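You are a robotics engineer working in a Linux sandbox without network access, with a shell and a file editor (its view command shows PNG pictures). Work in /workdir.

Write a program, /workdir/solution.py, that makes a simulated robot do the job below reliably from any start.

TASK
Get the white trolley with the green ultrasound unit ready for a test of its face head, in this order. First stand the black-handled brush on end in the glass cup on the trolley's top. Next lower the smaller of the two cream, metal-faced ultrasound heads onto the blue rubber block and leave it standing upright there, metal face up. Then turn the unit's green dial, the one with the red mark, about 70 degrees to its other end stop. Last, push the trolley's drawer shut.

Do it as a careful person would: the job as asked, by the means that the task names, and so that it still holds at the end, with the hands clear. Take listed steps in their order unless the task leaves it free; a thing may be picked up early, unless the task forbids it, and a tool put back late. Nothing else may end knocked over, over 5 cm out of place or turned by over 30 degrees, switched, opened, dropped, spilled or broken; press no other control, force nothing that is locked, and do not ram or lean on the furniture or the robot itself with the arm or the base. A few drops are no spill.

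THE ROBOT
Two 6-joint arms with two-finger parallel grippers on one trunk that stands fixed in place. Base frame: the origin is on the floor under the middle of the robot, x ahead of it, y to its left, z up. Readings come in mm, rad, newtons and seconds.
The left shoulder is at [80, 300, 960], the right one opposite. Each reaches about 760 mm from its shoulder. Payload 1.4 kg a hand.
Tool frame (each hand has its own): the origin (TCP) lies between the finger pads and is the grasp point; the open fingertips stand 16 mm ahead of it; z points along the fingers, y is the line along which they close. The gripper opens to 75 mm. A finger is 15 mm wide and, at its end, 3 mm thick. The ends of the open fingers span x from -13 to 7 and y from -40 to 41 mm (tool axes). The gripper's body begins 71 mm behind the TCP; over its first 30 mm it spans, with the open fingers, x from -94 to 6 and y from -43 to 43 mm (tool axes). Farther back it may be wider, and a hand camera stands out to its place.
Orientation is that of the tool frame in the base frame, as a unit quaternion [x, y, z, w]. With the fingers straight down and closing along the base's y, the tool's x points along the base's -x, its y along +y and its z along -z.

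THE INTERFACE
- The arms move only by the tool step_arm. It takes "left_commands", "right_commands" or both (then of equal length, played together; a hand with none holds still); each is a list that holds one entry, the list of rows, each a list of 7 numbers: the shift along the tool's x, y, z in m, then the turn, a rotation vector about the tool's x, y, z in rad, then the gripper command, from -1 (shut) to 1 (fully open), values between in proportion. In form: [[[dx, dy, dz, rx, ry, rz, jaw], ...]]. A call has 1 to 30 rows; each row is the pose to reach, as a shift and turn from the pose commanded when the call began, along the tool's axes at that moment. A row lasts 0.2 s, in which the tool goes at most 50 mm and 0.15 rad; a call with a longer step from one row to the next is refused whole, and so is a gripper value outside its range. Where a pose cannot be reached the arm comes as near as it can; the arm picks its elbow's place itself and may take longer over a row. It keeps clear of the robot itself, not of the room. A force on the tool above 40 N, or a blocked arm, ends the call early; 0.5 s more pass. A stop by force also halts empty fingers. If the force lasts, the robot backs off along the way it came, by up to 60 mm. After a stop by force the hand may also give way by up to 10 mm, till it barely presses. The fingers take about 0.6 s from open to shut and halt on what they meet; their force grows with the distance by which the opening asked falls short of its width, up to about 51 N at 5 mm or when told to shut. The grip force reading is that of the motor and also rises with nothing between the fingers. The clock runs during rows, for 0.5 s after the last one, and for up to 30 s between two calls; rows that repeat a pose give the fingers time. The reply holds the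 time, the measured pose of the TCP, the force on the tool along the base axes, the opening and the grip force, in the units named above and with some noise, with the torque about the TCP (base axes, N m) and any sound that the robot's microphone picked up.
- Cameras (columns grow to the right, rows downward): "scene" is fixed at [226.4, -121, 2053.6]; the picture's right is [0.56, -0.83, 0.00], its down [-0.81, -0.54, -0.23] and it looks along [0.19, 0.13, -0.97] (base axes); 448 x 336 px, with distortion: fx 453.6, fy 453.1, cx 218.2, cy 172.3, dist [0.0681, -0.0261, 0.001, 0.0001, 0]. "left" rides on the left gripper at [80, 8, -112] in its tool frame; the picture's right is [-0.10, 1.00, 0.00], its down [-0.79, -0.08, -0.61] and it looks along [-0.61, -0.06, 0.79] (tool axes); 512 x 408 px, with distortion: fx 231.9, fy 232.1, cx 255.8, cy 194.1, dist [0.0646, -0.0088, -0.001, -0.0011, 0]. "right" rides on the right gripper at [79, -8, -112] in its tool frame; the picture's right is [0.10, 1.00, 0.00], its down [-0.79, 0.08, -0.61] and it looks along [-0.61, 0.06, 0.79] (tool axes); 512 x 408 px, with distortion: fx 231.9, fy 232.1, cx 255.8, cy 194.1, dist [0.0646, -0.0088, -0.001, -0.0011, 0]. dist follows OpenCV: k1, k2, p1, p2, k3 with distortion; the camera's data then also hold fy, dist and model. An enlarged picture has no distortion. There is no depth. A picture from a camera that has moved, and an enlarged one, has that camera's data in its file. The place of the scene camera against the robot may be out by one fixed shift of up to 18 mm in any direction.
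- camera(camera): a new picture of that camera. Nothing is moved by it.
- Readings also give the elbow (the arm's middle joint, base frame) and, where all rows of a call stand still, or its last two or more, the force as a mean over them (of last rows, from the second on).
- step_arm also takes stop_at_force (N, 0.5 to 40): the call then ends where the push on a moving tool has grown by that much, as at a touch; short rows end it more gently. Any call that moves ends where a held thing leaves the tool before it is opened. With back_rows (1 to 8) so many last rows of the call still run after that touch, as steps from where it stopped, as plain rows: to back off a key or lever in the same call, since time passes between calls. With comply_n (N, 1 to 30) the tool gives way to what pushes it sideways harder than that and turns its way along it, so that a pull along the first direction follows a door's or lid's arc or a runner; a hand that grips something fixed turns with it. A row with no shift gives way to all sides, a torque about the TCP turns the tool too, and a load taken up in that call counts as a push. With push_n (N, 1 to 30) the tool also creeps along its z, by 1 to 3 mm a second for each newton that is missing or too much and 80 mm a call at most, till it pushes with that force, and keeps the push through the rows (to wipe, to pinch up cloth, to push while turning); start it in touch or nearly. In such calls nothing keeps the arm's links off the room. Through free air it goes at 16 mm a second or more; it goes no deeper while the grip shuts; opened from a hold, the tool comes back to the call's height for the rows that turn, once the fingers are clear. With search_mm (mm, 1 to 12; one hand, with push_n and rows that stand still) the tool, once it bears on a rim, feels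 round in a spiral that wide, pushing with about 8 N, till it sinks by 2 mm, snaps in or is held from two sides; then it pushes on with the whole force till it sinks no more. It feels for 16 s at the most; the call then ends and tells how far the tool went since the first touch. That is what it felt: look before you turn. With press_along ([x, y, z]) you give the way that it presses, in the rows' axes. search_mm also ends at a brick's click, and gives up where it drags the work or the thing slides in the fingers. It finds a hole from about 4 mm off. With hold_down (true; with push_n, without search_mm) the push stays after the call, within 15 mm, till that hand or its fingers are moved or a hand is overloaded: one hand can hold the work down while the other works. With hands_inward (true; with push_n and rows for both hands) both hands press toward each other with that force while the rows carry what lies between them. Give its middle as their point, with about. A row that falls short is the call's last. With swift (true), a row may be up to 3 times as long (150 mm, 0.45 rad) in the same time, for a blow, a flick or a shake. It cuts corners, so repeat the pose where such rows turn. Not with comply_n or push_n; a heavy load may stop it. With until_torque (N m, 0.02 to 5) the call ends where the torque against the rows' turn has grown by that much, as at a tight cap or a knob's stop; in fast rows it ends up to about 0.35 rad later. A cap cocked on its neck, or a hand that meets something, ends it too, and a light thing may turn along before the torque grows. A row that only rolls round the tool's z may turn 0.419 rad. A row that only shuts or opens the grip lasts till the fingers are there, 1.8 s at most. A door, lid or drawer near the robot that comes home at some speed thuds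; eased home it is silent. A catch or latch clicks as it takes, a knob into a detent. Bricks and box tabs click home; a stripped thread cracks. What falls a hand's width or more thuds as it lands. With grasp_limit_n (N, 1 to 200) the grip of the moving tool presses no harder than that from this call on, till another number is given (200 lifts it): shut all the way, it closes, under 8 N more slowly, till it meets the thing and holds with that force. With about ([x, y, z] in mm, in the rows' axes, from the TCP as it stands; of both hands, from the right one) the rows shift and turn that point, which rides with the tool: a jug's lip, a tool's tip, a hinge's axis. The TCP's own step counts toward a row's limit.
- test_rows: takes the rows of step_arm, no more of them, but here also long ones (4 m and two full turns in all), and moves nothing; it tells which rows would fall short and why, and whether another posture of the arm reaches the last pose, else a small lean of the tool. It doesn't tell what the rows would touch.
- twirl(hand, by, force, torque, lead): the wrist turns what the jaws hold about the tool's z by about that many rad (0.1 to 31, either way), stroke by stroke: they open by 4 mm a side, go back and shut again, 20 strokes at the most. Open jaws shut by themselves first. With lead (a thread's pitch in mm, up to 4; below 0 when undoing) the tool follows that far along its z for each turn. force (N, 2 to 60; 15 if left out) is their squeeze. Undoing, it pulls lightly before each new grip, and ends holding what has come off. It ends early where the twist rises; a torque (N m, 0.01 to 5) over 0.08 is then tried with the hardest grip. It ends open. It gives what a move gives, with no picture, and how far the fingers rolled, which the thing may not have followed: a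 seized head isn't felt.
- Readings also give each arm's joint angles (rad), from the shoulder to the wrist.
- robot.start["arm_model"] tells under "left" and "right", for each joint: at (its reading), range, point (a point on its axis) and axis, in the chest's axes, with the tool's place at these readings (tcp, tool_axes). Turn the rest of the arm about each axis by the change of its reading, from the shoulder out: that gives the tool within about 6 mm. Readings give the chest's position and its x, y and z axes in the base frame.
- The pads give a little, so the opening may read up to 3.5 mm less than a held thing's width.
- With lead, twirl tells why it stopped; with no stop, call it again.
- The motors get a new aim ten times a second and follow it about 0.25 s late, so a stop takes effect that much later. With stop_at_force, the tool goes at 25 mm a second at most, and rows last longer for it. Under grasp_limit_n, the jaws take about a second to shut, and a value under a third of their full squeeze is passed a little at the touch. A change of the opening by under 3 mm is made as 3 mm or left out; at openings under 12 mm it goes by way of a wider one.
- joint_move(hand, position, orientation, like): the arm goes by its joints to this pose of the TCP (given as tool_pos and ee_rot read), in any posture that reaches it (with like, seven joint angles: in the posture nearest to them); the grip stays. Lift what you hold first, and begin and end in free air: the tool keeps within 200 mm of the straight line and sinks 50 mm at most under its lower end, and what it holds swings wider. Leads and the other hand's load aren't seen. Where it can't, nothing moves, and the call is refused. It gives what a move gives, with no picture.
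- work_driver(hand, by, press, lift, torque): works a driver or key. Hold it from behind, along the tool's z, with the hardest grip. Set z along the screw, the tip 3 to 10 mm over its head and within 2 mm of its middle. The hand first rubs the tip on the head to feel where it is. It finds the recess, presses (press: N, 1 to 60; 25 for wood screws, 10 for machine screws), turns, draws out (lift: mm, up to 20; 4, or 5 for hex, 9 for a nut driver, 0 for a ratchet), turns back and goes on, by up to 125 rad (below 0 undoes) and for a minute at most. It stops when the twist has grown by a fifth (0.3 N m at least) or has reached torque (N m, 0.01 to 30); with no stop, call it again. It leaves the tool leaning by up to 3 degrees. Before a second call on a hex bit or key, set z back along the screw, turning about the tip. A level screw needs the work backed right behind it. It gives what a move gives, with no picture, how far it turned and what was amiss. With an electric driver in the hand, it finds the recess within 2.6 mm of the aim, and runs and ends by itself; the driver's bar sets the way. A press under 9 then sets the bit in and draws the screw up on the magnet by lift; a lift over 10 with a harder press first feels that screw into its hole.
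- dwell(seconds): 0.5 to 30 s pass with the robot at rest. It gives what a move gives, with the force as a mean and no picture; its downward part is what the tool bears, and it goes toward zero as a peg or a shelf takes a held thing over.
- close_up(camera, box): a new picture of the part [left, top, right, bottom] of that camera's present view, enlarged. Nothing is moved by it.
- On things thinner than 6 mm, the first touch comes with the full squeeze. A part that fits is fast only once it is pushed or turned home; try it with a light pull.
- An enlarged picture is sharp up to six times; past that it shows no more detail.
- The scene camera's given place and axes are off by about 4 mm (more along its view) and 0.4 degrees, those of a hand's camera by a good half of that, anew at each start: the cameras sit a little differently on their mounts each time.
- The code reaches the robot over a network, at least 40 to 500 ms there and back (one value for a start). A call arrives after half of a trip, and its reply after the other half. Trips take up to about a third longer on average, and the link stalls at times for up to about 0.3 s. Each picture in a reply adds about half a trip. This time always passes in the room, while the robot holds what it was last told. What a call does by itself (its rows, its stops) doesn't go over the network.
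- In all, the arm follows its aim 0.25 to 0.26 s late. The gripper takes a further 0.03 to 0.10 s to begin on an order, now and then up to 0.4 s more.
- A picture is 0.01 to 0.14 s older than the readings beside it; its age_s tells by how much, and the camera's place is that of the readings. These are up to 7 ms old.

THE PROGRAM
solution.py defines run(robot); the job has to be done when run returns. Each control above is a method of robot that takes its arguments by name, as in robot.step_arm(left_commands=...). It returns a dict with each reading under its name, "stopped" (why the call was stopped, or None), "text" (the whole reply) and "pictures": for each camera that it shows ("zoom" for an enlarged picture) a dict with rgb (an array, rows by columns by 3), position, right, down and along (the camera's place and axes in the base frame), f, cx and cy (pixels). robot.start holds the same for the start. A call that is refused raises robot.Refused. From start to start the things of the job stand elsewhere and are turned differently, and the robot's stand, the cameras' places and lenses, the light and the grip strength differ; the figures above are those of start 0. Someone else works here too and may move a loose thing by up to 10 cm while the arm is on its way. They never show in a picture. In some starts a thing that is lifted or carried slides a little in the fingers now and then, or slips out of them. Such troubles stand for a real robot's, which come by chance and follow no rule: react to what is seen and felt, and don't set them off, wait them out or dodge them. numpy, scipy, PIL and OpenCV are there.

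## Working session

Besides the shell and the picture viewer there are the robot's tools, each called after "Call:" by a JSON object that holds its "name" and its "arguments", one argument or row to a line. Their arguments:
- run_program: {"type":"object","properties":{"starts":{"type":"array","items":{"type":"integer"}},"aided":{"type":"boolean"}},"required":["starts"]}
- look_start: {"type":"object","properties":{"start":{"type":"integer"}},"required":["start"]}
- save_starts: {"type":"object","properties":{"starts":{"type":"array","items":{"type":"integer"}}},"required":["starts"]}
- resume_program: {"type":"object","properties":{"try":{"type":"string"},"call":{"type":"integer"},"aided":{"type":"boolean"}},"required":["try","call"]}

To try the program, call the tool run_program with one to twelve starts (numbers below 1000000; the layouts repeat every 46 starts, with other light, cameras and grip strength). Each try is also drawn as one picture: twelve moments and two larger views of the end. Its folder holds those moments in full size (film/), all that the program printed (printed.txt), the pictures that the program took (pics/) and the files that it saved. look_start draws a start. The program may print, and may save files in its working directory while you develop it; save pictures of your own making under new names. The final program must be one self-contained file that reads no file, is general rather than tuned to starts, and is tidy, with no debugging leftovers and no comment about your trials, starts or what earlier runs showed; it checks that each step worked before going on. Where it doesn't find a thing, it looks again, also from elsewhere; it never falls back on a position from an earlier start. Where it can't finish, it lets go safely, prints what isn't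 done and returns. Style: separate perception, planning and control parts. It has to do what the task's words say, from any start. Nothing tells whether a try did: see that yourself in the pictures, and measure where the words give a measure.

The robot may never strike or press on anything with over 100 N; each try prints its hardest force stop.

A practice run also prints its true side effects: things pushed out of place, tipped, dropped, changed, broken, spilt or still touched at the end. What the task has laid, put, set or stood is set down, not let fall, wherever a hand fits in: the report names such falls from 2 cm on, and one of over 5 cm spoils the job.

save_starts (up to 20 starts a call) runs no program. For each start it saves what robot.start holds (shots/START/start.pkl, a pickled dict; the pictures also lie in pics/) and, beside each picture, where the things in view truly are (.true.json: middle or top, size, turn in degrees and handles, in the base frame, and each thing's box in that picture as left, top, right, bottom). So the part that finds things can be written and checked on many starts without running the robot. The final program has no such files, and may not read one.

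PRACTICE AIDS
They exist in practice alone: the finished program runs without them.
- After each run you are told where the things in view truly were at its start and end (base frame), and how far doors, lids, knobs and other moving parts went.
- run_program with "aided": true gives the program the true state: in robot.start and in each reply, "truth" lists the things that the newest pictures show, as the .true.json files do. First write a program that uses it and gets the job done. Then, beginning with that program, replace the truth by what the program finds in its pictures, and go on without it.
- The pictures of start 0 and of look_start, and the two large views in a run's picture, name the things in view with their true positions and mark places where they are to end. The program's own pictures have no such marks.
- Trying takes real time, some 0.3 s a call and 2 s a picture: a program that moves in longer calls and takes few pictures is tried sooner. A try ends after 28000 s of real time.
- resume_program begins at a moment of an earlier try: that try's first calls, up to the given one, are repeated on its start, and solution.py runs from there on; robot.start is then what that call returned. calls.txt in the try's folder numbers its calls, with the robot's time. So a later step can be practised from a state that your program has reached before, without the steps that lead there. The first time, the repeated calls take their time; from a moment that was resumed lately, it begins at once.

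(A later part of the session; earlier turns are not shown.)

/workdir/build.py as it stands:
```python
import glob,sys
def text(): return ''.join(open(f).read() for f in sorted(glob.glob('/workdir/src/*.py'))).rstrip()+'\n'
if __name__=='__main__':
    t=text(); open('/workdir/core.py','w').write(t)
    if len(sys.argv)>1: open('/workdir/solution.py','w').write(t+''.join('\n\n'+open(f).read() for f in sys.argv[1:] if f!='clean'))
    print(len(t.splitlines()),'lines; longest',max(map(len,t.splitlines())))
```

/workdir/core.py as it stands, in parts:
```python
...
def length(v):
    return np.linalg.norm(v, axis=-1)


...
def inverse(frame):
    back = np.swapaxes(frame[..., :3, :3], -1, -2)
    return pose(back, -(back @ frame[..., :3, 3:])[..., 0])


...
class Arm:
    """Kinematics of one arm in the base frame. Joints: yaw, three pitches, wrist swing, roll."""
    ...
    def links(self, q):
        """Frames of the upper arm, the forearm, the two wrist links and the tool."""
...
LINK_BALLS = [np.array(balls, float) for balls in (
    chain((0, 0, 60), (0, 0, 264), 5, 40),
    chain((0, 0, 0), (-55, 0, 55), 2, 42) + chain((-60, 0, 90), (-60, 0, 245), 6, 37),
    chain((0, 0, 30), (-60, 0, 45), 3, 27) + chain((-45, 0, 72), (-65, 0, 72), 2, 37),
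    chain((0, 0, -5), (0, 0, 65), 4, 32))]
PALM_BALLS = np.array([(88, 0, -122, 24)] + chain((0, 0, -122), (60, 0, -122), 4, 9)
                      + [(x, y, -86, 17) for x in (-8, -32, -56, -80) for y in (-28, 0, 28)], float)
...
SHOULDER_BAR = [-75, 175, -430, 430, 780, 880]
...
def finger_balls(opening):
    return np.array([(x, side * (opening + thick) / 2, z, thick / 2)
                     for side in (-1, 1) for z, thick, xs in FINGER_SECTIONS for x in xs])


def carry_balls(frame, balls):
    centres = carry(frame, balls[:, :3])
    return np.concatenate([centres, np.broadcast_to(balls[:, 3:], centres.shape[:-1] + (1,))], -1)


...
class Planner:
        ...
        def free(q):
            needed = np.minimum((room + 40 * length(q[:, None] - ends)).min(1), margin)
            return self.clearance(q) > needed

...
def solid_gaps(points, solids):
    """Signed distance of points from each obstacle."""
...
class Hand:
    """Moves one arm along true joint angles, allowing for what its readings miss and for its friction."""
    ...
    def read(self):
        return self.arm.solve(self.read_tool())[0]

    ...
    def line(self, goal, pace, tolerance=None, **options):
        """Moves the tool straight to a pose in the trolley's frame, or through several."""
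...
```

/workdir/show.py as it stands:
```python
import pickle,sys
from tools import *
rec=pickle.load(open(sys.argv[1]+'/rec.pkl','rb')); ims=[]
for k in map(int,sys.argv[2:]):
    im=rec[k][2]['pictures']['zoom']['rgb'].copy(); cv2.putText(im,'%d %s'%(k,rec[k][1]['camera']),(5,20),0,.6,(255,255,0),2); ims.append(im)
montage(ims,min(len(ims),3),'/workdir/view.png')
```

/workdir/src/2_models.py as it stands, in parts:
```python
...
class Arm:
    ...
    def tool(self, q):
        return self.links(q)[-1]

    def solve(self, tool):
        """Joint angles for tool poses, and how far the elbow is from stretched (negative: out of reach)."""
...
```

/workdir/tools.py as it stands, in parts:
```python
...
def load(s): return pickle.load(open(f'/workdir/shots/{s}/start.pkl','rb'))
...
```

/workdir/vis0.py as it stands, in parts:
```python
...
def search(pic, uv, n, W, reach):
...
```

```bash
cd /workdir && cat > lg.sh <<'E'
#!/bin/bash
# usage: lg.sh run_dir from to
awk -v a=${2:-0} -v b=${3:-9999} '{n=substr($1,2)+0} n>=a && n<=b' runs/$1/log.txt | grep -v "   pic " | sed -e 's/  */ /g' -e 's/\[ /[/g' -e 's/ \]/]/g' | cut -c1-${4:-170}
E
chmod +x lg.sh; ./lg.sh 009_start2 30 96
```

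```text
[30] TRUE mask brush ((78, -4, 837), -6, 21)
[30] line right at [101.8 -9.9 847.6] miss [-1.5 -0.6 -4.9] [-0.6 0.4 0.1] w8.5 F[-0.4 1.1 -1.9] 5.8s
[31] TRUE mask brush ((-49, 75, 1174), 55, 73)
[32] TRUE mask brush ((-221, 214, 969), 92, 77)
[32] travel right at [-225.2 207.6 995.7] miss [0. -1.5 0.4] [-0.3 -0.1 -0.1] w8.5 F[2. 1.4 2.2] dq [0. -0.2 0. -0.5 0.2 0.] 26.1s
[33] align n51 f0.58 [-0.3 0.2 -0.] [-0.7 -1.8 -0.7]
[34] align n30 f0.77 [-0.3 -0.2 -0.] [2.1 0.2 -2.]
[35] find_cup Match(v[-208.78, 193.96] p[-208.8 194. 765.] z[0. 0. 100.] s[99 52] f[80 95]) 
[35] find_held Match(v[0.8, 0.57, -1.12, 0.01] p[-221.1 194.5 883.9] z[-0.2 24.3 97.] s[89 95 99] f[82 96 24]) 
[36] TRUE mask brush ((-219, 208, 962), 121, 80)
[36] travel right at [-222.9 201.3 986.8] miss [0.3 -1. -8.1] [-0.9 -0.1 -0.2] w8.5 F[4.8 5.3 0.4] dq [0. -0.5 0.3 -0.1 0.2 -0.1] 6.4s
[38] align n39 f0.98 [-0.1 0. 0.] [0.2 -0. -1.]
[39] find_cup Match(v[-209.16, 194.44] p[-209.2 194.4 765.] z[0. 0. 100.] s[99 50] f[80 96]) 
[39] find_held Match(v[-0.99, 0.17, -0.78, -0.0] p[-208.5 191.3 877.4] z[-11.5 20.8 97.1] s[96 94 99] f[87 96 20]) 
[40] TRUE mask brush ((-214, 199, 861), 122, 80)
[40] TRUE stick cup ((-223, 192, 810), -90, 0)
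[40] settle right at [-219. 193. 884.2] miss [-1.1 -1.1 0.4] [-0.3 -0.1 0.5] w8.5 F[-1.8 -0.5 1.6] trim [0. 0. 0. 0. 0. 0.] 
[40] line right at [-219. 193. 884.2] miss [-1.1 -1.1 0.4] [-0.3 -0.1 0.5] w8.5 F[-1.8 -0.5 1.6] 10.7s
[41] TRUE mask brush ((-230, 210, 851), 131, 75)
[41] TRUE stick cup ((-222, 192, 810), -90, 0)
[41] grip (28.0,) right at [-219. 193.4 884.8] w28.5 F[0.1 0.7 1.8] 2.9s
[42] line right at [-230.7 136.9 899.5] miss [-0.2 -1.1 -5.3] [-0.5 -0.1 0.2] w28.5 F[3.2 3.8 -2.1] 3.7s
[44] align n13 f0.58 [0. -0. -0.] [0.2 -0. 0.]
[45] find_standing_brush Match(v[4.91, -6.86, -0.32, 0.29] p[-204.3 187.6 774.] z[-30.5 28.9 90.7] s[99 99 99] f[65 92 99]) 
[47] find_head Match(v[-190.67, 10.23] p[-190.7 10.2 765.] z[0. 0. 100.] s[74 99 99] f[98 81 89]) 
[47] plan_head (left, Plan(c0.0 clr21 p[-188.4 18.8 888.3] z[14.8 55.4 -81.9]), Plan(c0.0 clr23 p[-239.4 60. 985.7] z[14.8 55.4 -81.9])) 
[47] plan_view Plan(c9.2 clr54 p[-47. -40.3 1021.] z[-52.7 46.5 -71.1]) 
[49] travel right at [-47. -40.5 1022.2] miss [-0. -0.2 1.2] [-0. -0.1 -0.3] w28.5 F[-4.6 0.5 -1.7] dq [-0. -0.2 -0. -0.1 -0.1 -0.4] 11.1s
[50] grip (70.0,) left at [-408.8 166.3 1093.5] w69.9 F[2.7 0.1 1.7] 
[51] travel left at [-202.2 -28.4 959.1] miss [-1.2 -0.1 1.2] [-0.2 0.2 -0.2] w69.9 F[-1.2 5. -0.2] dq [0. -0.4 -0.2 0.1 -0.3 0.3] 6.2s
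[52] align n119 f0.75 [0.3 -0.1 0.] [1.6 1.5 1.8]
[52] find_head Match(v[84.56, 49.22] p[84.6 49.2 765.] z[0. 0. 100.] s[63 0 0] f[94 0 0]) 
[52] PRINT set the face head on the block: the head is not where it was
[54] align n53 f0.56 [0. -0. -0.1] [-0. -0.3 -0.8]
[55] find_head Match(v[-191.11, 11.94] p[-191.1 11.9 765.] z[0. 0. 100.] s[99 99 99] f[93 73 92]) 
[55] plan_head (left, Plan(c0.0 clr19 p[-188.8 20.5 888.3] z[14.8 55.4 -81.9]), Plan(c0.0 clr23 p[-239.4 60. 985.7] z[14.8 55.4 -81.9])) 
[55] plan_view Plan(c8.9 clr56 p[-397.5 -187. 997.2] z[47.2 72.4 -50.3]) 
[57] travel right at [-405.9 -112.4 1362.5] miss [-8.4 74.6 365.3] [21.5 -25.6 72.8] w28.5 F[2.3 -0.6 -0.1] dq [21.3 -12. -52. -24.8 -51.6 -123.9] 13.1s
[58] grip (70.0,) left at [-201.4 -27.2 960.] w69.9 F[-1.5 5. -0.9] 
[59] travel left at [-202.5 -26.7 956.5] miss [-1. -0.2 -1.5] [0. 0. 0.1] w69.9 F[0.5 1.4 -0.4] dq [0. -0.1 0.4 0.3 -0. 0.2] 
[60] align n124 f0.78 [0.1 -0.1 -0.] [0.9 -0.4 -0.1]
[60] find_head Match(v[77.09, 49.25] p[77.1 49.2 765.] z[0. 0. 100.] s[67 0 0] f[93 0 0]) 
[60] PRINT set the face head on the block: the head is not where it was
[62] find_head Match(v[-190.98, 11.73] p[-191. 11.7 765.] z[0. 0. 100.] s[99 99 99] f[61 67 82]) 
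[62] plan_head (left, Plan(c0.0 clr20 p[-188.7 20.3 888.3] z[14.8 55.4 -81.9]), Plan(c0.0 clr23 p[-239.4 60. 985.7] z[14.8 55.4 -81.9])) 
[62] plan_view Plan(c8.8 clr74 p[-362. -247.3 1022.3] z[31.2 78.7 -53.2]) 
[64] travel right at [-201.7 11.6 1343.3] miss [160.3 259. 320.9] [50.5 -42.1 22.6] w28.5 F[-0.6 0.8 3.] dq [-65.5 2.1 -9.9 -107. -55. -126.3] 6.3s
[65] grip (70.0,) left at [-202.1 -26.8 956.6] w69.9 F[-0.8 1.8 1.5] 
[66] travel left at [-201.4 -26.7 958.2] miss [-0.1 0.1 0.3] [0.2 0.1 0.1] w69.9 F[-0.7 3.6 -0.3] dq [0. 0.2 0.2 0.3 0.1 -0.1] 
[67] align n130 f0.81 [0. -0. -0.] [0.4 -0.5 -0.3]
[67] find_head Match(v[79.04, 49.41] p[79. 49.4 765.] z[0. 0. 100.] s[67 0 0] f[93 0 0]) 
[67] PRINT set the face head on the block: the head is not where it was
[69] find_head Match(v[88.7, 50.34] p[88.7 50.3 765.] z[0. 0. 100.] s[74 0 0] f[95 0 0]) 
[69] plan_view Plan(c4.0 clr48 p[-102.4 -140.7 941.3] z[-45. 77.8 -43.8]) 
[71] travel right at [-342.6 49.4 1441.1] miss [-240.1 190.1 499.8] [-63. 150.4 -18.6] w28.5 F[-0.9 -1.4 -0.5] dq [-70.1 23.1 -129. 19.6 -60.3 -127.2] 6.1s
[73] find_head Match(v[88.57, 54.16] p[88.6 54.2 765.] z[0. 0. 100.] s[66 0 0] f[93 0 0]) 
[73] plan_view Plan(c2.9 clr43 p[-303.3 -106.5 980.4] z[53.7 65.3 -53.4]) 
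[74] travel left at [-303.9 -105.1 979.2] miss [-0.6 1.4 -1.1] [0.4 0.5 0.1] w69.9 F[0.2 0.2 1.2] dq [-0.1 0.2 0.1 0.3 -0.1 -0.] 5.6s
[75] align n115 f0.67 [0.1 0.1 0.2] [-0.1 0.5 -0.2]
[76] find_head Match(v[-188.6, 13.44] p[-188.6 13.4 765.] z[0. 0. 100.] s[99 99 99] f[98 95 93]) 
[76] plan_head (left, Plan(c0.0 clr19 p[-186.3 22. 888.3] z[14.8 55.4 -81.9]), Plan(c0.0 clr23 p[-239.4 60. 985.7] z[14.8 55.4 -81.9])) 
[76] plan_view Plan(c12.1 clr33 p[-66.3 -8.1 998.] z[-63. 39.5 -66.8]) 
[78] travel right at [-410. 174.2 1282.9] miss [-343.7 182.3 284.9] [107.8 -64.7 12.1] w28.5 F[0.7 1.5 2.1] dq [-49.9 -3.2 10.5 -110.7 -39.5 34.8] 7.5s
[79] grip (70.0,) left at [-304. -104.2 978.9] w69.9 F[1.2 1.3 0.7] 
[80] travel left at [-257. -75.6 971.7] miss [-58.7 -50.2 13.7] [6.4 -18.4 4.5] w69.9 F[-0.3 3.8 -1.] dq [-14. -6.6 -13.9 -3. -12.5 -26.5] 2.2s
[81] align n149 f0.74 [0. -0. 0.2] [0.2 0.1 -0.3]
[81] find_head Match(v[-189.31, 13.53] p[-189.3 13.5 765.] z[0. 0. 100.] s[99 99 99] f[93 91 96]) 
[85] settle left at [-254.9 -76.3 971.5] miss [-61.6 -75.1 48.8] [6.1 -18.8 4.5] w69.9 F[0.3 1.9 0.6] trim [3. 3. -3. -3. 3. 3.] 4.5s
[85] line left at [-254.9 -76.3 971.5] miss [-61.6 -75.1 48.8] [6.1 -18.8 4.5] w69.9 F[0.3 1.9 0.6] 6.2s
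[86] align n148 f0.73 [0. 0. 0.1] [0.2 -0.4 -0.3]
[86] find_head Match(v[-189.44, 13.47] p[-189.4 13.5 765.] z[0. 0. 100.] s[99 99 99] f[94 91 96]) 
[91] settle left at [-254.8 -76.3 971.4] miss [-67.7 -98.4 83.1] [6.1 -18.8 4.5] w69.9 F[-0.4 1.9 -0.7] trim [3. 3. -3. -3. 3. 3.] 4.7s
[91] line left at [-254.8 -76.3 971.4] miss [-67.7 -98.4 83.1] [6.1 -18.8 4.5] w69.9 F[-0.4 1.9 -0.7] 7.7s
[92] grip (0, 35) left at [-254.8 -76.3 971.3] w0.0 F[-0.3 2.6 0.9] 4.1s
[92] PRINT set the face head on the block: the head is not in the fingers
[93] grip (28.0,) left at [-254.8 -76.3 971.3] w28.1 F[-1.4 1.9 0.2] 2.2s
[94] line left at [-254.3 -74.6 971.3] miss [17.9 34.4 -33.6] [0. 0. 0.2] w28.1 F[-0.3 2.1 1.1] 
[95] align n147 f0.74 [-0.1 0. -0.1] [0.3 -1. -0.6]
[96] find_head Match(v[-189.46, 13.27] p[-189.5 13.3 765.] z[0. 0. 100.] s[99 99 99] f[93 83 92]) 
[96] plan_head None 
[96] PRINT Stopped: the head is out of reach. Not done: set the face head on the block; turn the dial; shut the drawer
[96] PRINT calls 96 pics 42 313s
```

View /workdir/runs/009_start0/film.png

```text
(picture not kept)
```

```bash
cd /workdir && ./lg.sh 009_start0 56 76; python - <<'E'
import pickle
r=pickle.load(open('runs/009_start2/rec.pkl','rb'))
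for k in (56,57,80):
    print(k,r[k][0],len(list(r[k][1].values())[0][0]),r[k][2]['stopped'],[l for l in r[k][2]['text'].splitlines() if not l.startswith(('left_','right_','chest')) or 'joint angles' in l], [x for x in r[k][2] if x not in r[34][2]])
E
python show.py runs/009_start2 52 54 60
```

```text
[56] TRUE face ultrasound head ((-197, 10, 880), -90, 2)
[56] line left at [-198.3 9.3 923.5] miss [-4.7 -1.7 -7.6] [-0.4 1.7 -0.5] w48.4 F[-0.5 0.7 -4.9] 4.5s
[57] TRUE face ultrasound head ((-236, 89, 880), -105, 2)
[58] TRUE face ultrasound head ((-232, 92, 885), -105, 1)
[59] TRUE face ultrasound head ((-231, 93, 887), -105, 0)
[59] settle left at [-233.2 93.4 931.4] miss [-0.5 1. 0.3] [-0. -0.1 0.1] w48.4 F[3.4 0.3 -0.9] trim [0.1 -0.5 -0.5 -0.7 0.2 0.1] 5.6s
[59] line left at [-233.2 93.4 931.4] miss [-0.5 1. 0.3] [-0. -0.1 0.1] w48.4 F[3.4 0.3 -0.9] 12.0s
[60] align n79 f0.67 [0.1 0.1 0.1] [-0.2 -0. -0.1]
[61] align n165 f0.88 [0.4 0.2 0.3] [-0.4 0.3 1.3]
[62] find_block Match(v[-230.53, 95.14, -0.01] p[-230.5 95.1 765.] z[0. 0. 100.] s[47] f[98]) 
[62] find_held Match(v[-15.02, -0.57, 27.37, 0.18] p[-220.3 96.6 805.1] z[17. 4.6 98.4] s[99 94 99] f[96 79 91]) 
[63] TRUE face ultrasound head ((-257, 89, 876), -105, 10)
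[63] line left at [-266.5 87.5 918.8] miss [-1.6 0.7 -0.1] [-0.1 0.4 -0.2] w48.4 F[-0.5 -0.5 -0.1] 13.0s
[64] REPLY None ["left joints allow a turn about the tool's z of: [1.92, -2.269]", 'chest position: [-0.1, 0.2, 960.0]', 'chest axes: [[1.0, 0.0, 0.0], [0.0, 1.0, 0.0], [
[64] TRUE face ultrasound head ((-750, 48, 77), -44, 118)
[64] grip (70.0,) left at [-263.6 88.4 920.3] w69.4 F[0. 0.7 1.3] 2.9s
[65] REPLY None ["left joints allow a turn about the tool's z of: [1.92, -2.443]", 'chest position: [-0.1, 0.2, 960.0]', 'chest axes: [[1.0, 0.0, 0.0], [0.0, 1.0, 0.0], [
[65] TRUE face ultrasound head ((-805, 47, 21), -100, 85)
[65] line left at [-312.6 77.4 978.6] miss [3.2 2.3 6.] [0.9 -1.5 -0.1] w69.4 F[-0.6 -1.8 -2.5] 4.2s
[66] align n96 f0.56 [0.1 0.1 0.1] [-0.1 0. -0.1]
[68] find_head Match(v[66.7, 3.07] p[66.7 3.1 801.] z[0. 0. 100.] s[72 0 0] f[99 0 0]) 
[68] plan_view Plan(c3.6 clr86 p[-159.9 -47.4 959.6] z[-32. 88.5 -33.8]) 
[69] travel right at [-70.2 -100.2 1064.7] miss [89.7 -52.9 105.1] [3.5 12.7 -8.8] w75.0 F[0.7 0.6 2.1] dq [19.5 -16.9 -2.3 -14.2 14.6 10.8] 7.2s
[71] find_head Match(v[-275.31, 320.99] p[-275.3 321. 801.] z[0. 0. 100.] s[0 0 0] f[0 0 0]) 
[71] plan_view Plan(c3.1 clr95 p[-367.3 35.3 1000.] z[74.7 27. -60.8]) 
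[72] travel left at [-367.1 34.5 1000.6] miss [0.2 -0.9 0.6] [0.5 -0.4 -0.1] w69.4 F[1.9 -1.3 0.5] dq [-0.3 0.7 0.4 -0.4 -0.1 0.1] 5.9s
[73] align n133 f0.71 [0. -0. 0.1] [-0.1 0.5 0.4]
[74] find_head Match(v[-65.13, -13.28] p[-65.1 -13.3 801.] z[0. 0. 100.] s[99 79 97] f[95 30 96]) 
[74] plan_view Plan(c3.7 clr51 p[-231.3 0.3 1023.7] z[5.1 63. -77.5]) 
[75] travel right at [-118. -47.1 1146.7] miss [113.2 -47.4 123.] [4.4 12.7 -8.9] w75.0 F[-3.3 -2.9 -3.2] dq [-20.3 -8.6 13.9 18.4 -17.1 0.3] 6.8s
56 step_arm 30 None ['time: 132.2', 'left_joint angles: [1.166, 0.574, 0.0, 1.377, 1.223, 2.152, -1.405]', 'right_joint angles: [1.485, -0.002, 0.0, 0.817, 0.925, 1.686, -0.593]', "right hand out of reach, approached as far as the arm can: row 26 (row 26: the arm would meet the robot's body; short by 28.0 mm and 0.105 rad)", "right joints allow a turn about the tool's z of: [2.618, 0.0]", 'the right forearm leant on something, up to 6 N'] ['time', 'left_tool_pos', 'left_ee_rot', 'left_wrist_force', 'left_torque', 'left_grip_width', 'left_finger_force', 'left_joint angles', 'left_elbow', 'right_tool_pos', 'right_ee_rot', 'right_wrist_force', 'right_torque', 'right_grip_width', 'right_finger_force', 'right_joint angles', 'right_elbow', 'right hand out of reach, approached as far as the arm can', "right joints allow a turn about the tool's z of", 'the right forearm leant on something, up to 6 N', 'chest position', 'chest axes']
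57 step_arm 28 None ['time: 133.1', 'left_joint angles: [1.166, 0.574, 0.0, 1.377, 1.223, 2.152, -1.405]', 'right_joint angles: [1.485, -0.002, 0.0, 0.817, 0.925, 1.686, -0.593]', "right hand out of reach, approached as far as the arm can: row 1 (row 1: the arm would meet the robot's body; short by 27.0 mm and 0.105 rad)", "right joints allow a turn about the tool's z of: [2.618, 0.0]"] ['time', 'left_tool_pos', 'left_ee_rot', 'left_wrist_force', 'left_torque', 'left_grip_width', 'left_finger_force', 'left_joint angles', 'left_elbow', 'right_tool_pos', 'right_ee_rot', 'right_wrist_force', 'right_torque', 'right_grip_width', 'right_finger_force', 'right_joint angles', 'right_elbow', 'right hand out of reach, approached as far as the arm can', "right joints allow a turn about the tool's z of", 'chest position', 'chest axes']
80 step_arm 10 None ['time: 164.0', 'left_joint angles: [1.398, 0.468, 0.0, 1.616, 1.162, 2.37, -0.946]', 'left hand out of reach, approached as far as the arm can: row 5 (row 5: the arm would meet the other arm; short by 16.0 mm and 0.07 rad)', 'right_joint angles: [1.136, 0.567, 0.0, 1.203, -0.501, 1.401, -2.044]', "left joints allow a turn about the tool's z of: [1.047, 0.0]"] ['time', 'left_tool_pos', 'left_ee_rot', 'left_wrist_force', 'left_torque', 'left_grip_width', 'left_finger_force', 'left_joint angles', 'left_elbow', 'left hand out of reach, approached as far as the arm can', 'right_tool_pos', 'right_ee_rot', 'right_wrist_force', 'right_torque', 'right_grip_width', 'right_finger_force', 'right_joint angles', 'right_elbow', "left joints allow a turn about the tool's z of", 'chest position', 'chest axes']
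```

View /workdir/view.png

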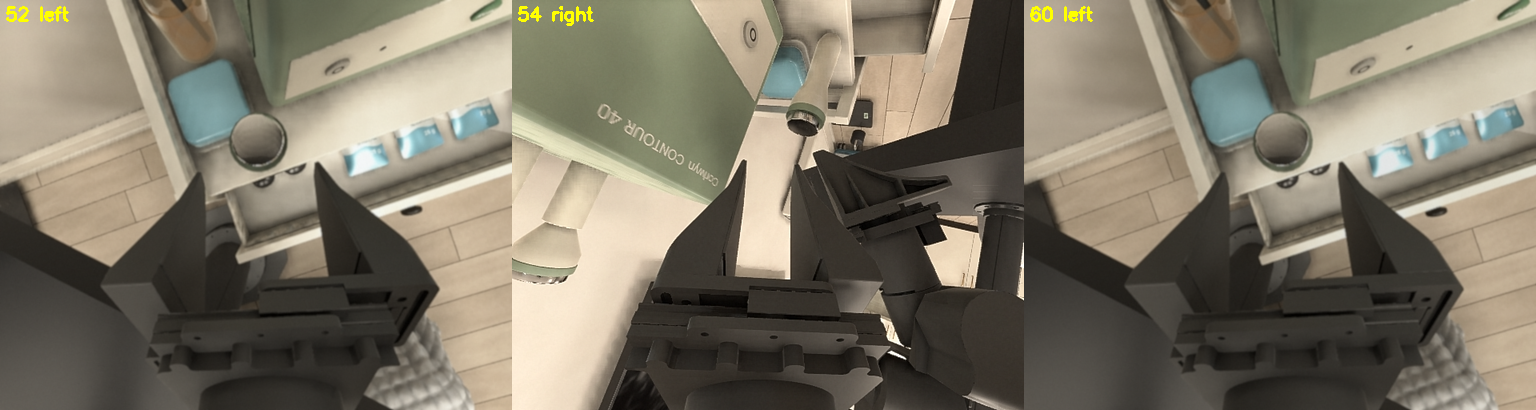

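```bash
cd /workdir && ./lg.sh 009_start3 20 52 150; python show.py runs/009_start0 51 60 61 62 66 68
```

```text
[22] find_lying_brush Match(v[5.73, 20.2, 2.87] p[129.2 -13.6 770.] z[-96.4 26.4 0.] s[99 99 99] f[94 75 80]) 
[22] plan_brush (right, False, Plan(c4.7 clr17 p[21.2 7.7 783.8] z[29.8 42.9 -85.3]), Plan(c0.0 clr19 p[-235.3 151.8 909.] z[0. 92.1 -39.1])) 
[22] plan_view Plan(c5.5 clr55 p[-376.2 242.9 956.7] z[81.4 -17.8 -55.3]) 
[23] travel left at [-374.7 243.8 954.9] miss [1.5 0.9 -1.8] [0.3 0.1 0.] w74.9 F[2.8 0.7 0.6] dq [-0.3 -0.2 0.3 1. -0.3 0.4] 8.2s
[24] grip (28.0,) right at [-65.3 -245.7 937.7] w28.6 F[0.3 1.2 1.5] 2.3s
[25] travel right at [-157.9 -280.8 886.] miss [-168.3 -272.9 34.7] [59.5 -23.7 -89.2] w28.6 F[0.1 -3.5 1.8] dq [-46.1 5.7 -12.3 -79.1 -38.5 -196.5] 2
[26] align n10 f0.15 [-0. -0. 0.] [-0. -0.1 -0.1]
[27] find_lying_brush Match(v[-36.61, -24.47, 2.81] p[84.4 -66.2 770.] z[-94.5 32.6 0.] s[99 99 99] f[72 58 29]) 
[27] PRINT stand the brush in the cup: the brush has been moved
[28] align n65 f0.64 [-0.6 -0.1 -0.1] [1.4 2.2 0.3]
[31] find_lying_brush Match(v[129.94, -657.23, 1.41] p[109.7 -783.6 770.] z[15.8 98.7 0.] s[8 99 99] f[6 84 70]) 
[31] plan_view Plan(c4.1 clr66 p[-1.4 -71.8 850.5] z[9.5 29.9 -94.9]) 
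[33] travel right at [-35.7 -129.2 846.1] miss [-34.3 -57.4 -4.4] [-11.3 -19.3 13.4] w28.6 F[0.2 0.1 -1.5] dq [-8.9 -13. 14.6 2.8 -19.8 -11.3] 8.5s
[35] align n99 f0.70 [0.8 -0.2 0.1] [0.7 9.5 8.1]
[36] find_lying_brush Match(v[6.65, 20.32, 2.88] p[130.2 -13. 770.] z[-96.6 26. 0.] s[99 99 84] f[98 94 99]) 
[36] plan_brush (right, False, Plan(c4.7 clr17 p[22.1 7.9 783.8] z[29.6 43. -85.3]), Plan(c0.0 clr19 p[-235.3 151.8 909.] z[0. 92.1 -39.1])) 
[36] plan_view Plan(c6.1 clr45 p[-405.7 254. 918.3] z[87.8 -28. -38.9]) 
[38] travel left at [-406.4 251.5 917.7] miss [-0.7 -2.5 -0.7] [-0.5 0.3 0.1] w74.9 F[0.1 -1.9 1.9] dq [0.1 -0.3 0.6 0. -0.2 0.3] 12.7s
[39] grip (28.0,) right at [-30.7 -122.9 853.5] w28.6 F[3.3 1.2 -0.8] 
[41] travel right at [-30.1 -54.7 840.] miss [-42.4 -52.2 -11.2] [-10.3 -19.8 13.] w28.6 F[-2.9 -2.6 1.3] dq [10.1 -5.3 -19.4 12. -17.2 13.6] 11.3s
[42] align n74 f0.64 [0.2 0. 0.1] [-1. 2.6 0.7]
[42] find_lying_brush Match(v[4.09, 20.65, 2.88] p[127.7 -12.6 770.] z[-96.6 26. 0.] s[90 99 99] f[96 92 99]) 
[46] settle right at [-30.4 -101.1 824.8] miss [-47.3 -105.3 23.6] [-18.2 -31.4 17.9] w28.6 F[-1.9 -2.2 2.] trim [-3. 3. -3. 3. -3. 3.] 5.6s
[46] line right at [-30.4 -101.1 824.8] miss [-47.3 -105.3 23.6] [-18.2 -31.4 17.9] w28.6 F[-1.9 -2.2 2.] 9.4s
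[47] align n50 f0.60 [-0. -0.1 0.1] [-0.2 -0. -0.3]
[47] find_lying_brush Match(v[3.85, 20.74, 2.88] p[127.4 -12.7 770.] z[-96.5 26.2 0.] s[98 99 99] f[95 93 99]) 
[50] line right at [-31.5 -98.8 818.5] miss [-50.8 -107.1 38.6] [-18.5 -30.2 16.8] w28.6 F[-2.3 -1.4 0.8] 8.4s
[51] grip (0, 30) right at [-31.9 -96.7 818.7] w0.0 F[-1.2 0.5 1.8] 2.7s
[51] PRINT stand the brush in the cup: the brush is not in the fingers
[52] grip (28.0,) right at [-32.2 -96.5 818.7] w28.1 F[0. -0.4 1.5] 2.2s
```

View /workdir/view.png

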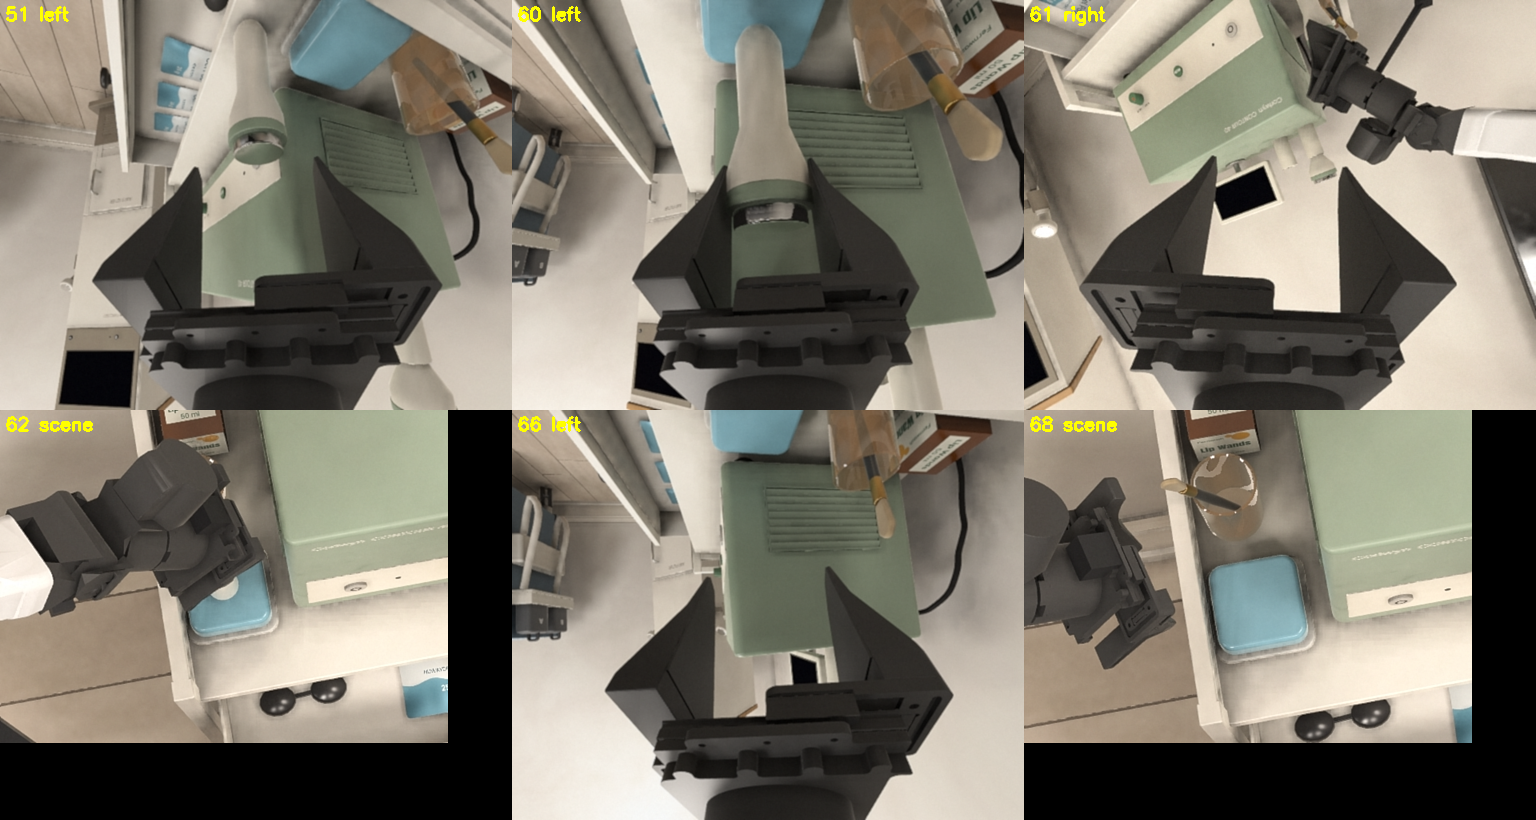

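```bash
cd /workdir && cat > shorts.py <<'E'
import pickle,sys,numpy as np
for d in sys.argv[1:]:
    r=pickle.load(open(d+'/rec.pkl','rb')); last=-9
    for k,(n,kw,rep) in enumerate(r):
        if n in('step_arm','joint_move'):
            l=[l for l in rep['text'].splitlines() if not l.startswith(('left_','right_','chest','time')) and 'joints allow' not in l]
            if l:
                s='left' if 'left_commands' in kw or kw.get('hand')=='left' else 'right'
                if k-last>1: print(d[-10:],k,np.degrees(np.delete(rep[s+'_joint angles'],2)).round().astype(int).tolist(),np.round(rep[s+'_tool_pos']).astype(int).tolist(),[x.replace('hand out of reach, approached as far as the arm can','')[:150] for x in l])
                last=k
E
python shorts.py runs/009_start*; python - <<'E'
import pickle
r=pickle.load(open('/workdir/runs/009_start0/rec.pkl','rb'))
print(r[0][2]['arm_model'])
E
```

```text
009_start0 22 [99, -14, 108, 52, 156, -85] [189, -21, 1176] ["right : row 28 (row 28: the arm would meet the robot's body; short by 19.0 mm and 0.122 rad)"]
009_start0 64 [14, -9, 136, 11, 78, -7] [381, 190, 915] ['heard: thud, thud']
009_start0 80 [9, 23, 30, 87, 62, 46] [427, -134, 1221] ['right : row 6 (row 6: joint 4 at its end (1 is at the shoulder); short by 11.0 mm and 0.017 rad)']
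009_start2 56 [85, 0, 47, 53, 97, -34] [136, 79, 1360] ["right : row 26 (row 26: the arm would meet the robot's body; short by 28.0 mm and 0.105 rad)", 'the right forearm leant on something, up to 6 N']
009_start2 63 [85, 0, 47, 53, 97, -34] [136, 79, 1360] ["right : row 1 (row 1: the arm would meet the robot's body; short by 6.0 mm and 0.035 rad)"]
009_start2 70 [64, 26, 17, 32, 87, -33] [296, 146, 1442] ['right : row 9 (row 9: the arm is stretched; short by 5.0 mm and 0.017 rad)']
009_start2 77 [65, 32, 68, -27, 81, -117] [344, 277, 1285] ['right : row 14 (row 14: joint 6 at its end (1 is at the shoulder); short by 10.0 mm and 0.07 rad)']
009_start2 80 [80, 27, 93, 67, 136, -54] [260, -9, 967] ['left : row 5 (row 5: the arm would meet the other arm; short by 16.0 mm and 0.07 rad)']
009_start2 82 [80, 27, 92, 67, 136, -54] [260, -10, 967] ['left : row 1 (row 1: the arm would meet the other arm; short by 4.0 mm and 0.017 rad)']
009_start2 87 [80, 27, 92, 66, 136, -54] [261, -12, 967] ['left : row 1 (row 1: the arm would meet the other arm; short by 4.0 mm and 0.017 rad)']
009_start2 94 [80, 27, 92, 66, 136, -54] [261, -12, 967] ['left : row 1 (row 1: the arm would meet the other arm; short by 6.0 mm and 0.017 rad)']
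009_start3 17 [56, -14, 143, 46, 155, 35] [267, -244, 937] ["right : row 10 (row 10: the arm would meet the robot's body; short by 17.0 mm and 0.07 rad)"]
009_start3 25 [76, 30, 126, 86, 138, 103] [181, -208, 880] ['right : row 5 (row 5: joint 4 at its end (1 is at the shoulder); short by 8.0 mm and 0.035 rad)']
009_start3 32 [76, 30, 125, 87, 138, 105] [184, -203, 879] ["right : row 1 (row 1: the arm would meet the robot's body; short by 6.0 mm and 0.035 rad)"]
009_start3 43 [47, 20, 148, -20, 128, -117] [387, -147, 839] ['right : row 9 (row 9: joint 6 at its end (1 is at the shoulder); short by 8.0 mm and 0.052 rad)']
009_start3 48 [44, 21, 149, -20, 130, -117] [389, -172, 835] ['right : row 6 (row 6: joint 6 at its end (1 is at the shoulder); short by 3.0 mm and 0.017 rad)']
009_start3 53 [50, 21, 153, -20, 137, -116] [358, -178, 834] ['right : row 8 (row 8: joint 6 at its end (1 is at the shoulder); short by 8.0 mm and 0.035 rad)']
009_start3 60 [50, 21, 153, -21, 138, -116] [358, -177, 835] ['right : row 1 (row 1: joint 6 at its end (1 is at the shoulder); short by 4.0 mm and 0.035 rad)']
009_start3 62 [51, 22, 154, -22, 138, -116] [354, -179, 835] ['right : row 2 (row 2: joint 6 at its end (1 is at the shoulder); short by 10.0 mm and 0.052 rad)']
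009_start3 72 [39, 29, 150, -26, 132, -117] [386, -214, 802] ['right : row 9 (row 9: joint 6 at its end (1 is at the shoulder); short by 7.0 mm and 0.035 rad)']
009_start3 78 [40, 29, 150, -27, 133, -118] [386, -214, 804] ['right : row 1 (row 1: joint 6 at its end (1 is at the shoulder); short by 6.0 mm and 0.052 rad)']
009_start3 80 [40, 29, 150, -27, 133, -118] [386, -213, 805] ['right : row 1 (row 1: joint 6 at its end (1 is at the shoulder); short by 4.0 mm and 0.017 rad)']
009_start3 86 [33, 31, 151, -30, 133, -118] [392, -252, 797] ['right : row 14 (row 14: joint 6 at its end (1 is at the shoulder); short by 5.0 mm and 0.017 rad)']
{'left': {'at': [0.00332, 0.46426, 0.0, 1.62333, 1.05889, 1.57638, -0.00471], 'range': [[-2.58309, 3.01942], [-1.53589, 2.05949], [0.0, 0.0], [0.03491, 3.05433], [-1.53589, 1.53589], [0.03491, 3.10669], [-2.05949, 2.05949]], 'point': [[60.0, 300.0, -40.9], [80.0, 299.9, 0.0], [80.0, 299.9, 0.0], [198.2, 299.5, 236.1], [440.9, 298.7, 167.2], [480.0, 298.6, 93.0], [440.3, 298.9, 57.9]], 'axis': [[0.0, 0.0, -1.0], [0.0034, 1.0, 0.0], [0.0, 0.0, 0.0], [0.0034, 1.0, 0.0], [0.0034, 1.0, 0.0], [1.0, -0.0034, -0.0049], [0.0049, -0.0056, 1.0]], 'slides': [False, False, False, False, False, False, False], 'tcp': [395.7, 300.0, -72.9], 'tool_axes': [[-1.0, 0.008, 0.005], [0.0081, 1.0, 0.0056], [-0.0049, 0.0056, -1.0]]}, 'right': {'at': [0.00524, 0.46792, 0.0, 1.62892, 1.04458, 1.57533, -0.00646], 'range': [[-2.58309, 3.01942], [-1.53589, 2.05949], [0.0, 0.0], [0.03491, 3.05433], [-1.53589, 1.53589], [0.03491, 3.10669], [-2.05949, 2.05949]], 'point': [[60.0, -300.0, -40.9], [80.0, -299.9, 0.0], [80.0, -299.9, 0.0], [199.1, -299.3, 235.6], [441.1, -298.0, 164.5], [480.6, -297.8, 90.5], [441.1, -298.2, 55.2]], 'axis': [[0.0, 0.0, 1.0], [-0.0052, 1.0,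 0.0], [0.0, 0.0, 0.0], [-0.0052, 1.0, 0.0], [-0.0052, 1.0, 0.0], [-1.0, -0.0052, -0.0002], [0.0002, -0.0045, -1.0]], 'slides': [False, False, False, False, False, False, False], 'tcp': [397.1, -299.3, -75.8], 'tool_axes': [[-0.9999, -0.0116, -0.0002], [-0.0116, 0.9999, -0.0045], [0.0002, -0.0045, -1.0]]}}
```

```bash
cd /workdir && cat > probe.py <<'E'
import pickle
def run(robot):
    rng=np.random.default_rng(1); readings=dict(robot.start); out=[]
    hands={s:Hand(robot,s,readings) for s in('left','right')}
    for k in range(900):
        h=hands['right' if k%3 else 'left']; arm=h.arm; q0=h.read(); m=1 if h.side=='left' else -1
        for _ in range(1000):
            q=rng.uniform(arm.low+.05,arm.high-.05); q[0]=-m*rng.uniform(-.9,1.9); q[2]=rng.uniform(.55,2.9)
            T=arm.tool(q); p=T[:3,3]
            if p[0]<330 and p[0]>-50 and p[2]>600 and p[2]<1450 and T[2,2]<.5 and abs(q[4])<1.3: 
                if np.abs(arm.solve(T)[0]-q).max()<1e-3: break
        path=np.linspace(q0,q,61)[1:][np.r_[1:20:4,20:60:2,51:60:2]]; path=np.linspace(q0,q,1001)[np.r_[np.linspace(60,300,5),np.linspace(328,1000,25)].astype(int)]
        steps=inverse(arm.tool(q0))@arm.tool(path)
        rows=np.c_[steps[:,:3,3]/1000,Rotation.from_matrix(steps[:,:3,:3]).as_rotvec(),np.ones(30)]
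        try: r=robot.test_rows(**{h.side+'_commands':[rows.tolist()]})
        except robot.Refused as e: out.append((h.side,path,'REFUSED '+str(e))); continue
        out.append((h.side,path,r['text']))
    pickle.dump((out,{s:h.read() for s,h in hands.items()}),open('probe.pkl','wb'))
E
python build.py probe.py
```

```text
1592 lines; longest 121
```

Call:
{"name": "run_program", "arguments": {
  "starts": [0],
  "aided": true
}}

```text
start 0: the program ran to its end; ended at 209 s after 900 calls; force stops 0; side effects: none; picture: runs/010_start0/film.png
truly, at the start (base frame, mm): mask brush middle [591.0, -117.0, 770.0], turned 139.0 degrees; stick cup middle [477.0, 251.0, 810.0], turned -135.0 degrees; face ultrasound head middle [378.0, 81.0, 834.0], turned -135.0 degrees; test block middle [410.0, 170.0, 783.0], turned -135.0 degrees; ultrasound unit head dial middle [660.0, -146.0, 853.0], turned to 0.0 degrees (shut 0.0, open 70.0); white trolley drawer middle [505.0, -61.0, 671.0], slid to 100.0 (shut 0.0, open 270.0); lip wands box middle [548.0, 315.0, 796.0], turned -45.0 degrees; ultrasound unit power button middle [479.0, 48.0, 857.0], slid to -0.0 (shut 0.0, open 2.0); ultrasound unit start button middle [578.0, -51.0, 857.0], slid to -0.0 (shut 0.0, open 2.0); eye shield middle [426.0, 103.0, 654.0], turned -49.0 degrees; ultrasound unit cord middle [687.0, 326.0, 763.0]; body ultrasound head middle [598.0, 194.0, 1106.0], turned -135.0 degrees; gel pad sachet middle [556.0, -120.0, 651.0], turned -42.0 degrees; eye shield middle [379.0, 53.0, 654.0], turned -41.0 degrees; gel pad sachet middle [624.0, -188.0, 651.0], turned -42.0 degrees; gel pad sachet middle [489.0, -53.0, 651.0], turned -46.0 degrees
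truly, at the end (base frame, mm): mask brush middle [591.0, -117.0, 770.0], turned 139.0 degrees; stick cup middle [477.0, 251.0, 810.0], turned -135.0 degrees; face ultrasound head middle [378.0, 81.0, 834.0], turned -135.0 degrees; test block middle [410.0, 170.0, 783.0], turned -135.0 degrees; ultrasound unit head dial middle [660.0, -146.0, 853.0], turned to 0.0 degrees (shut 0.0, open 70.0); white trolley drawer middle [505.0, -61.0, 671.0], slid to 100.0 (shut 0.0, open 270.0); lip wands box middle [548.0, 315.0, 796.0], turned -45.0 degrees; ultrasound unit power button middle [479.0, 48.0, 857.0], slid to -0.0 (shut 0.0, open 2.0); ultrasound unit start button middle [578.0, -51.0, 857.0], slid to -0.0 (shut 0.0, open 2.0); eye shield middle [426.0, 103.0, 654.0], turned -49.0 degrees; ultrasound unit cord middle [687.0, 326.0, 763.0]; body ultrasound head middle [598.0, 194.0, 1106.0], turned -135.0 degrees; gel pad sachet middle [556.0, -120.0, 651.0], turned -42.0 degrees; eye shield middle [379.0, 53.0, 654.0], turned -41.0 degrees; gel pad sachet middle [624.0, -188.0, 651.0], turned -42.0 degrees; gel pad sachet middle [489.0, -53.0, 651.0], turned -46.0 degrees
truly, parts that move: ultrasound unit head dial turns from 0 (shut) to 70 (open) degrees: 0 at the start, 0 to 0 on the way, 0 at the end; white trolley drawer slides from 0 (shut) to 270 (open) mm: 100 at the start, 100 to 100 on the way, 100 at the end; ultrasound unit power button slides from 0 (shut) to 2 (open) mm: -0 at the start, -0 to -0 on the way, -0 at the end; ultrasound unit start button slides from 0 (shut) to 2 (open) mm: -0 at the start, -0 to -0 on the way, -0 at the end
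```

```bash
cd /workdir && python - <<'E'
import pickle,re,collections
out,q0=pickle.load(open('runs/010_start0/probe.pkl','rb'))
for o in out[:4]: print(o[0],o[2][:900],'\n')
c=collections.Counter()
for s,p,t in out:
    m=re.search(r'row (\d+): ([^;]*);',t); c[m.group(2) if m else t[:40]]+=1
print(c)
E
```

```text
left left hand would fall short: row 20, 21, 22, 23, 24, 25, 26, 27, 28, 29, 30 (row 20: the arm would meet the robot's body; short by 10.0 mm and 0.07 rad; no clear posture reaches the last pose from here) 

right right hand would fall short: row 30 (row 30: joint 4 at its end (1 is at the shoulder); short by 18.0 mm and 4.887 rad; another posture of the arm reaches the last pose) 

right every row is in reach 

left left hand would fall short: row 16, 17, 18, 19, 20, 21, 22, 23, 24, 25, 26, 27, 28, 29, 30 (row 16: the arm would meet the robot's body; short by 10.0 mm and 0.017 rad; no clear posture reaches the last pose from here) 

Counter({'every row is in reach': 455, "the arm would meet the robot's body": 376, 'the arm would meet the other arm': 46, 'joint 4 at its end (1 is at the shoulder)': 15, "the arm can't take that pose from this posture": 5, 'joint 6 at its end (1 is at the shoulder)': 2, 'the arm is stretched': 1})
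```

```bash
cd /workdir && cat > fitbody.py <<'E'
import pickle,re
from core import *
from scipy.optimize import least_squares
np.set_printoptions(precision=0,suppress=True,linewidth=200)
out,q0=pickle.load(open('runs/010_start0/probe.pkl','rb')); arms={s:Arm(s) for s in('left','right')}
parts=LINK_BALLS+[np.r_[PALM_BALLS,finger_balls(75.)]]
def body(s,q): return np.concatenate([carry_balls(l,b) for l,b in zip(arms[s].links(q),parts)],-2)
idx=np.cumsum([0]+[len(p) for p in parts]); 
hit=[];free=[];oth=[]
for s,p,t in out:
    m=re.search(r'row (\d+): ([^;]*);',t); k=int(m.group(1))-1 if m else 30
    if m and 'body' in m.group(2) and k>4: hit.append((s,(p[k]+p[k-1])/2,body(s,(p[k]+p[k-1])/2)))
    if m and 'other' in m.group(2) and k>4: oth.append((s,body(s,(p[k]+p[k-1])/2)))
    for j in range(max(k-8,0),k-0,2): free.append((s,p[j],body(s,p[j])))
H=np.array([h[2] for h in hit]); F=np.array([f[2] for f in free])
def selfgap(B):
    arm=B[:,:idx[2]]; hand=B[:,idx[4]:]
    g=length(arm[:,:,None,:3]-hand[:,None,:,:3])-arm[:,:,None,3]-hand[:,None,:,3]
    return g.min((1,2))
def gaps(B,sol):
    g=solid_gaps(B[:,5:,:3],np.array(sol,float))-B[:,5:,3:]
    return np.c_[g.min(1),selfgap(B)],g.argmin(1)+5
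if __name__=='__main__':
    sol=[SHOULDER_BAR+[0],[0,0,0,0,0,2000,40],[60,60,300,300,860,1000,50],[60,60,-300,-300,860,1000,50]]
    g,w=gaps(H,sol); gf,_=gaps(F,sol); c=g.argmin(1)
    for k in range(g.shape[1]):
        print(k,(c==k).sum(),np.percentile(g[c==k,k],[0,10,50,90,100]) if (c==k).any() else '', 'free',np.percentile(gf[:,k],[0,.5,2]))
    o=[ (length(b[:,None,:3]-(O:=body('left' if s=='right' else 'right',q0['left' if s=='right' else 'right']))[:,:3])-b[:,None,3]-O[:,3]).min() for s,b in oth]; print('other',np.percentile(o,[0,10,50,90,100]))
    # occupancy of free space, side and top view
    im=np.full((900,1400,3),255,np.uint8)
    for B in F:
        for x,y,z,r in B[5:]:
            if abs(y)<60: cv2.circle(im,(int(x/1.5+200),int((1700-z)/1.5)),int(r/1.5),(200,200,200),-1)
            if 1000<z<1500: cv2.circle(im,(int(-y/1.5+1000),int(300-x/1.5)),int(r/1.5),(200,200,200),-1)
            if 150<abs(y)<450: cv2.circle(im,(int(x/1.5+900),int(500+(1100-z)/1.5)),int(r/1.5),(200,200,255),-1) if z<1100 else 0
    for x in range(-200,401,100):
        cv2.line(im,(int(x/1.5+200),0),(int(x/1.5+200),900),(0,0,0) if x==0 else (0,160,0)); cv2.line(im,(600,int(300-x/1.5)),(1400,int(300-x/1.5)),(0,0,0) if x==0 else (0,160,0)); cv2.line(im,(int(x/1.5+900),500),(int(x/1.5+900),900),(0,0,0) if x==0 else (0,160,0))
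    for z in range(600,1700,100): cv2.line(im,(0,int((1700-z)/1.5)),(560,int((1700-z)/1.5)),(0,0,0) if z==1000 else (0,160,0))
    for z in range(600,1101,100): cv2.line(im,(700,int(500+(1100-z)/1.5)),(1300,int(500+(1100-z)/1.5)),(0,0,0) if z==1000 else (0,160,0))
    for y in range(-400,401,100): cv2.line(im,(int(-y/1.5+1000),0),(int(-y/1.5+1000),450),(0,0,0) if y==0 else (0,160,0))
    cv2.imwrite('view.png',im)
E
python fitbody.py
```

```text
0 324 [-38. -28. -15.  -8.  23.] free [-30. -19. -13.]
1 14 [-59. -57. -42. -17. -11.] free [-49. -25.  -1.]
2 4 [-3. -3.  3. 13. 15.] free [ 4. 20. 48.]
3 24 [-17. -12.   1.  10.  17.] free [-17.   7.  27.]
4 10 [-17. -16. -13.  -2.  17.] free [-11.   3.  23.]
other [-30.  -6.   8.  44. 105.]
```

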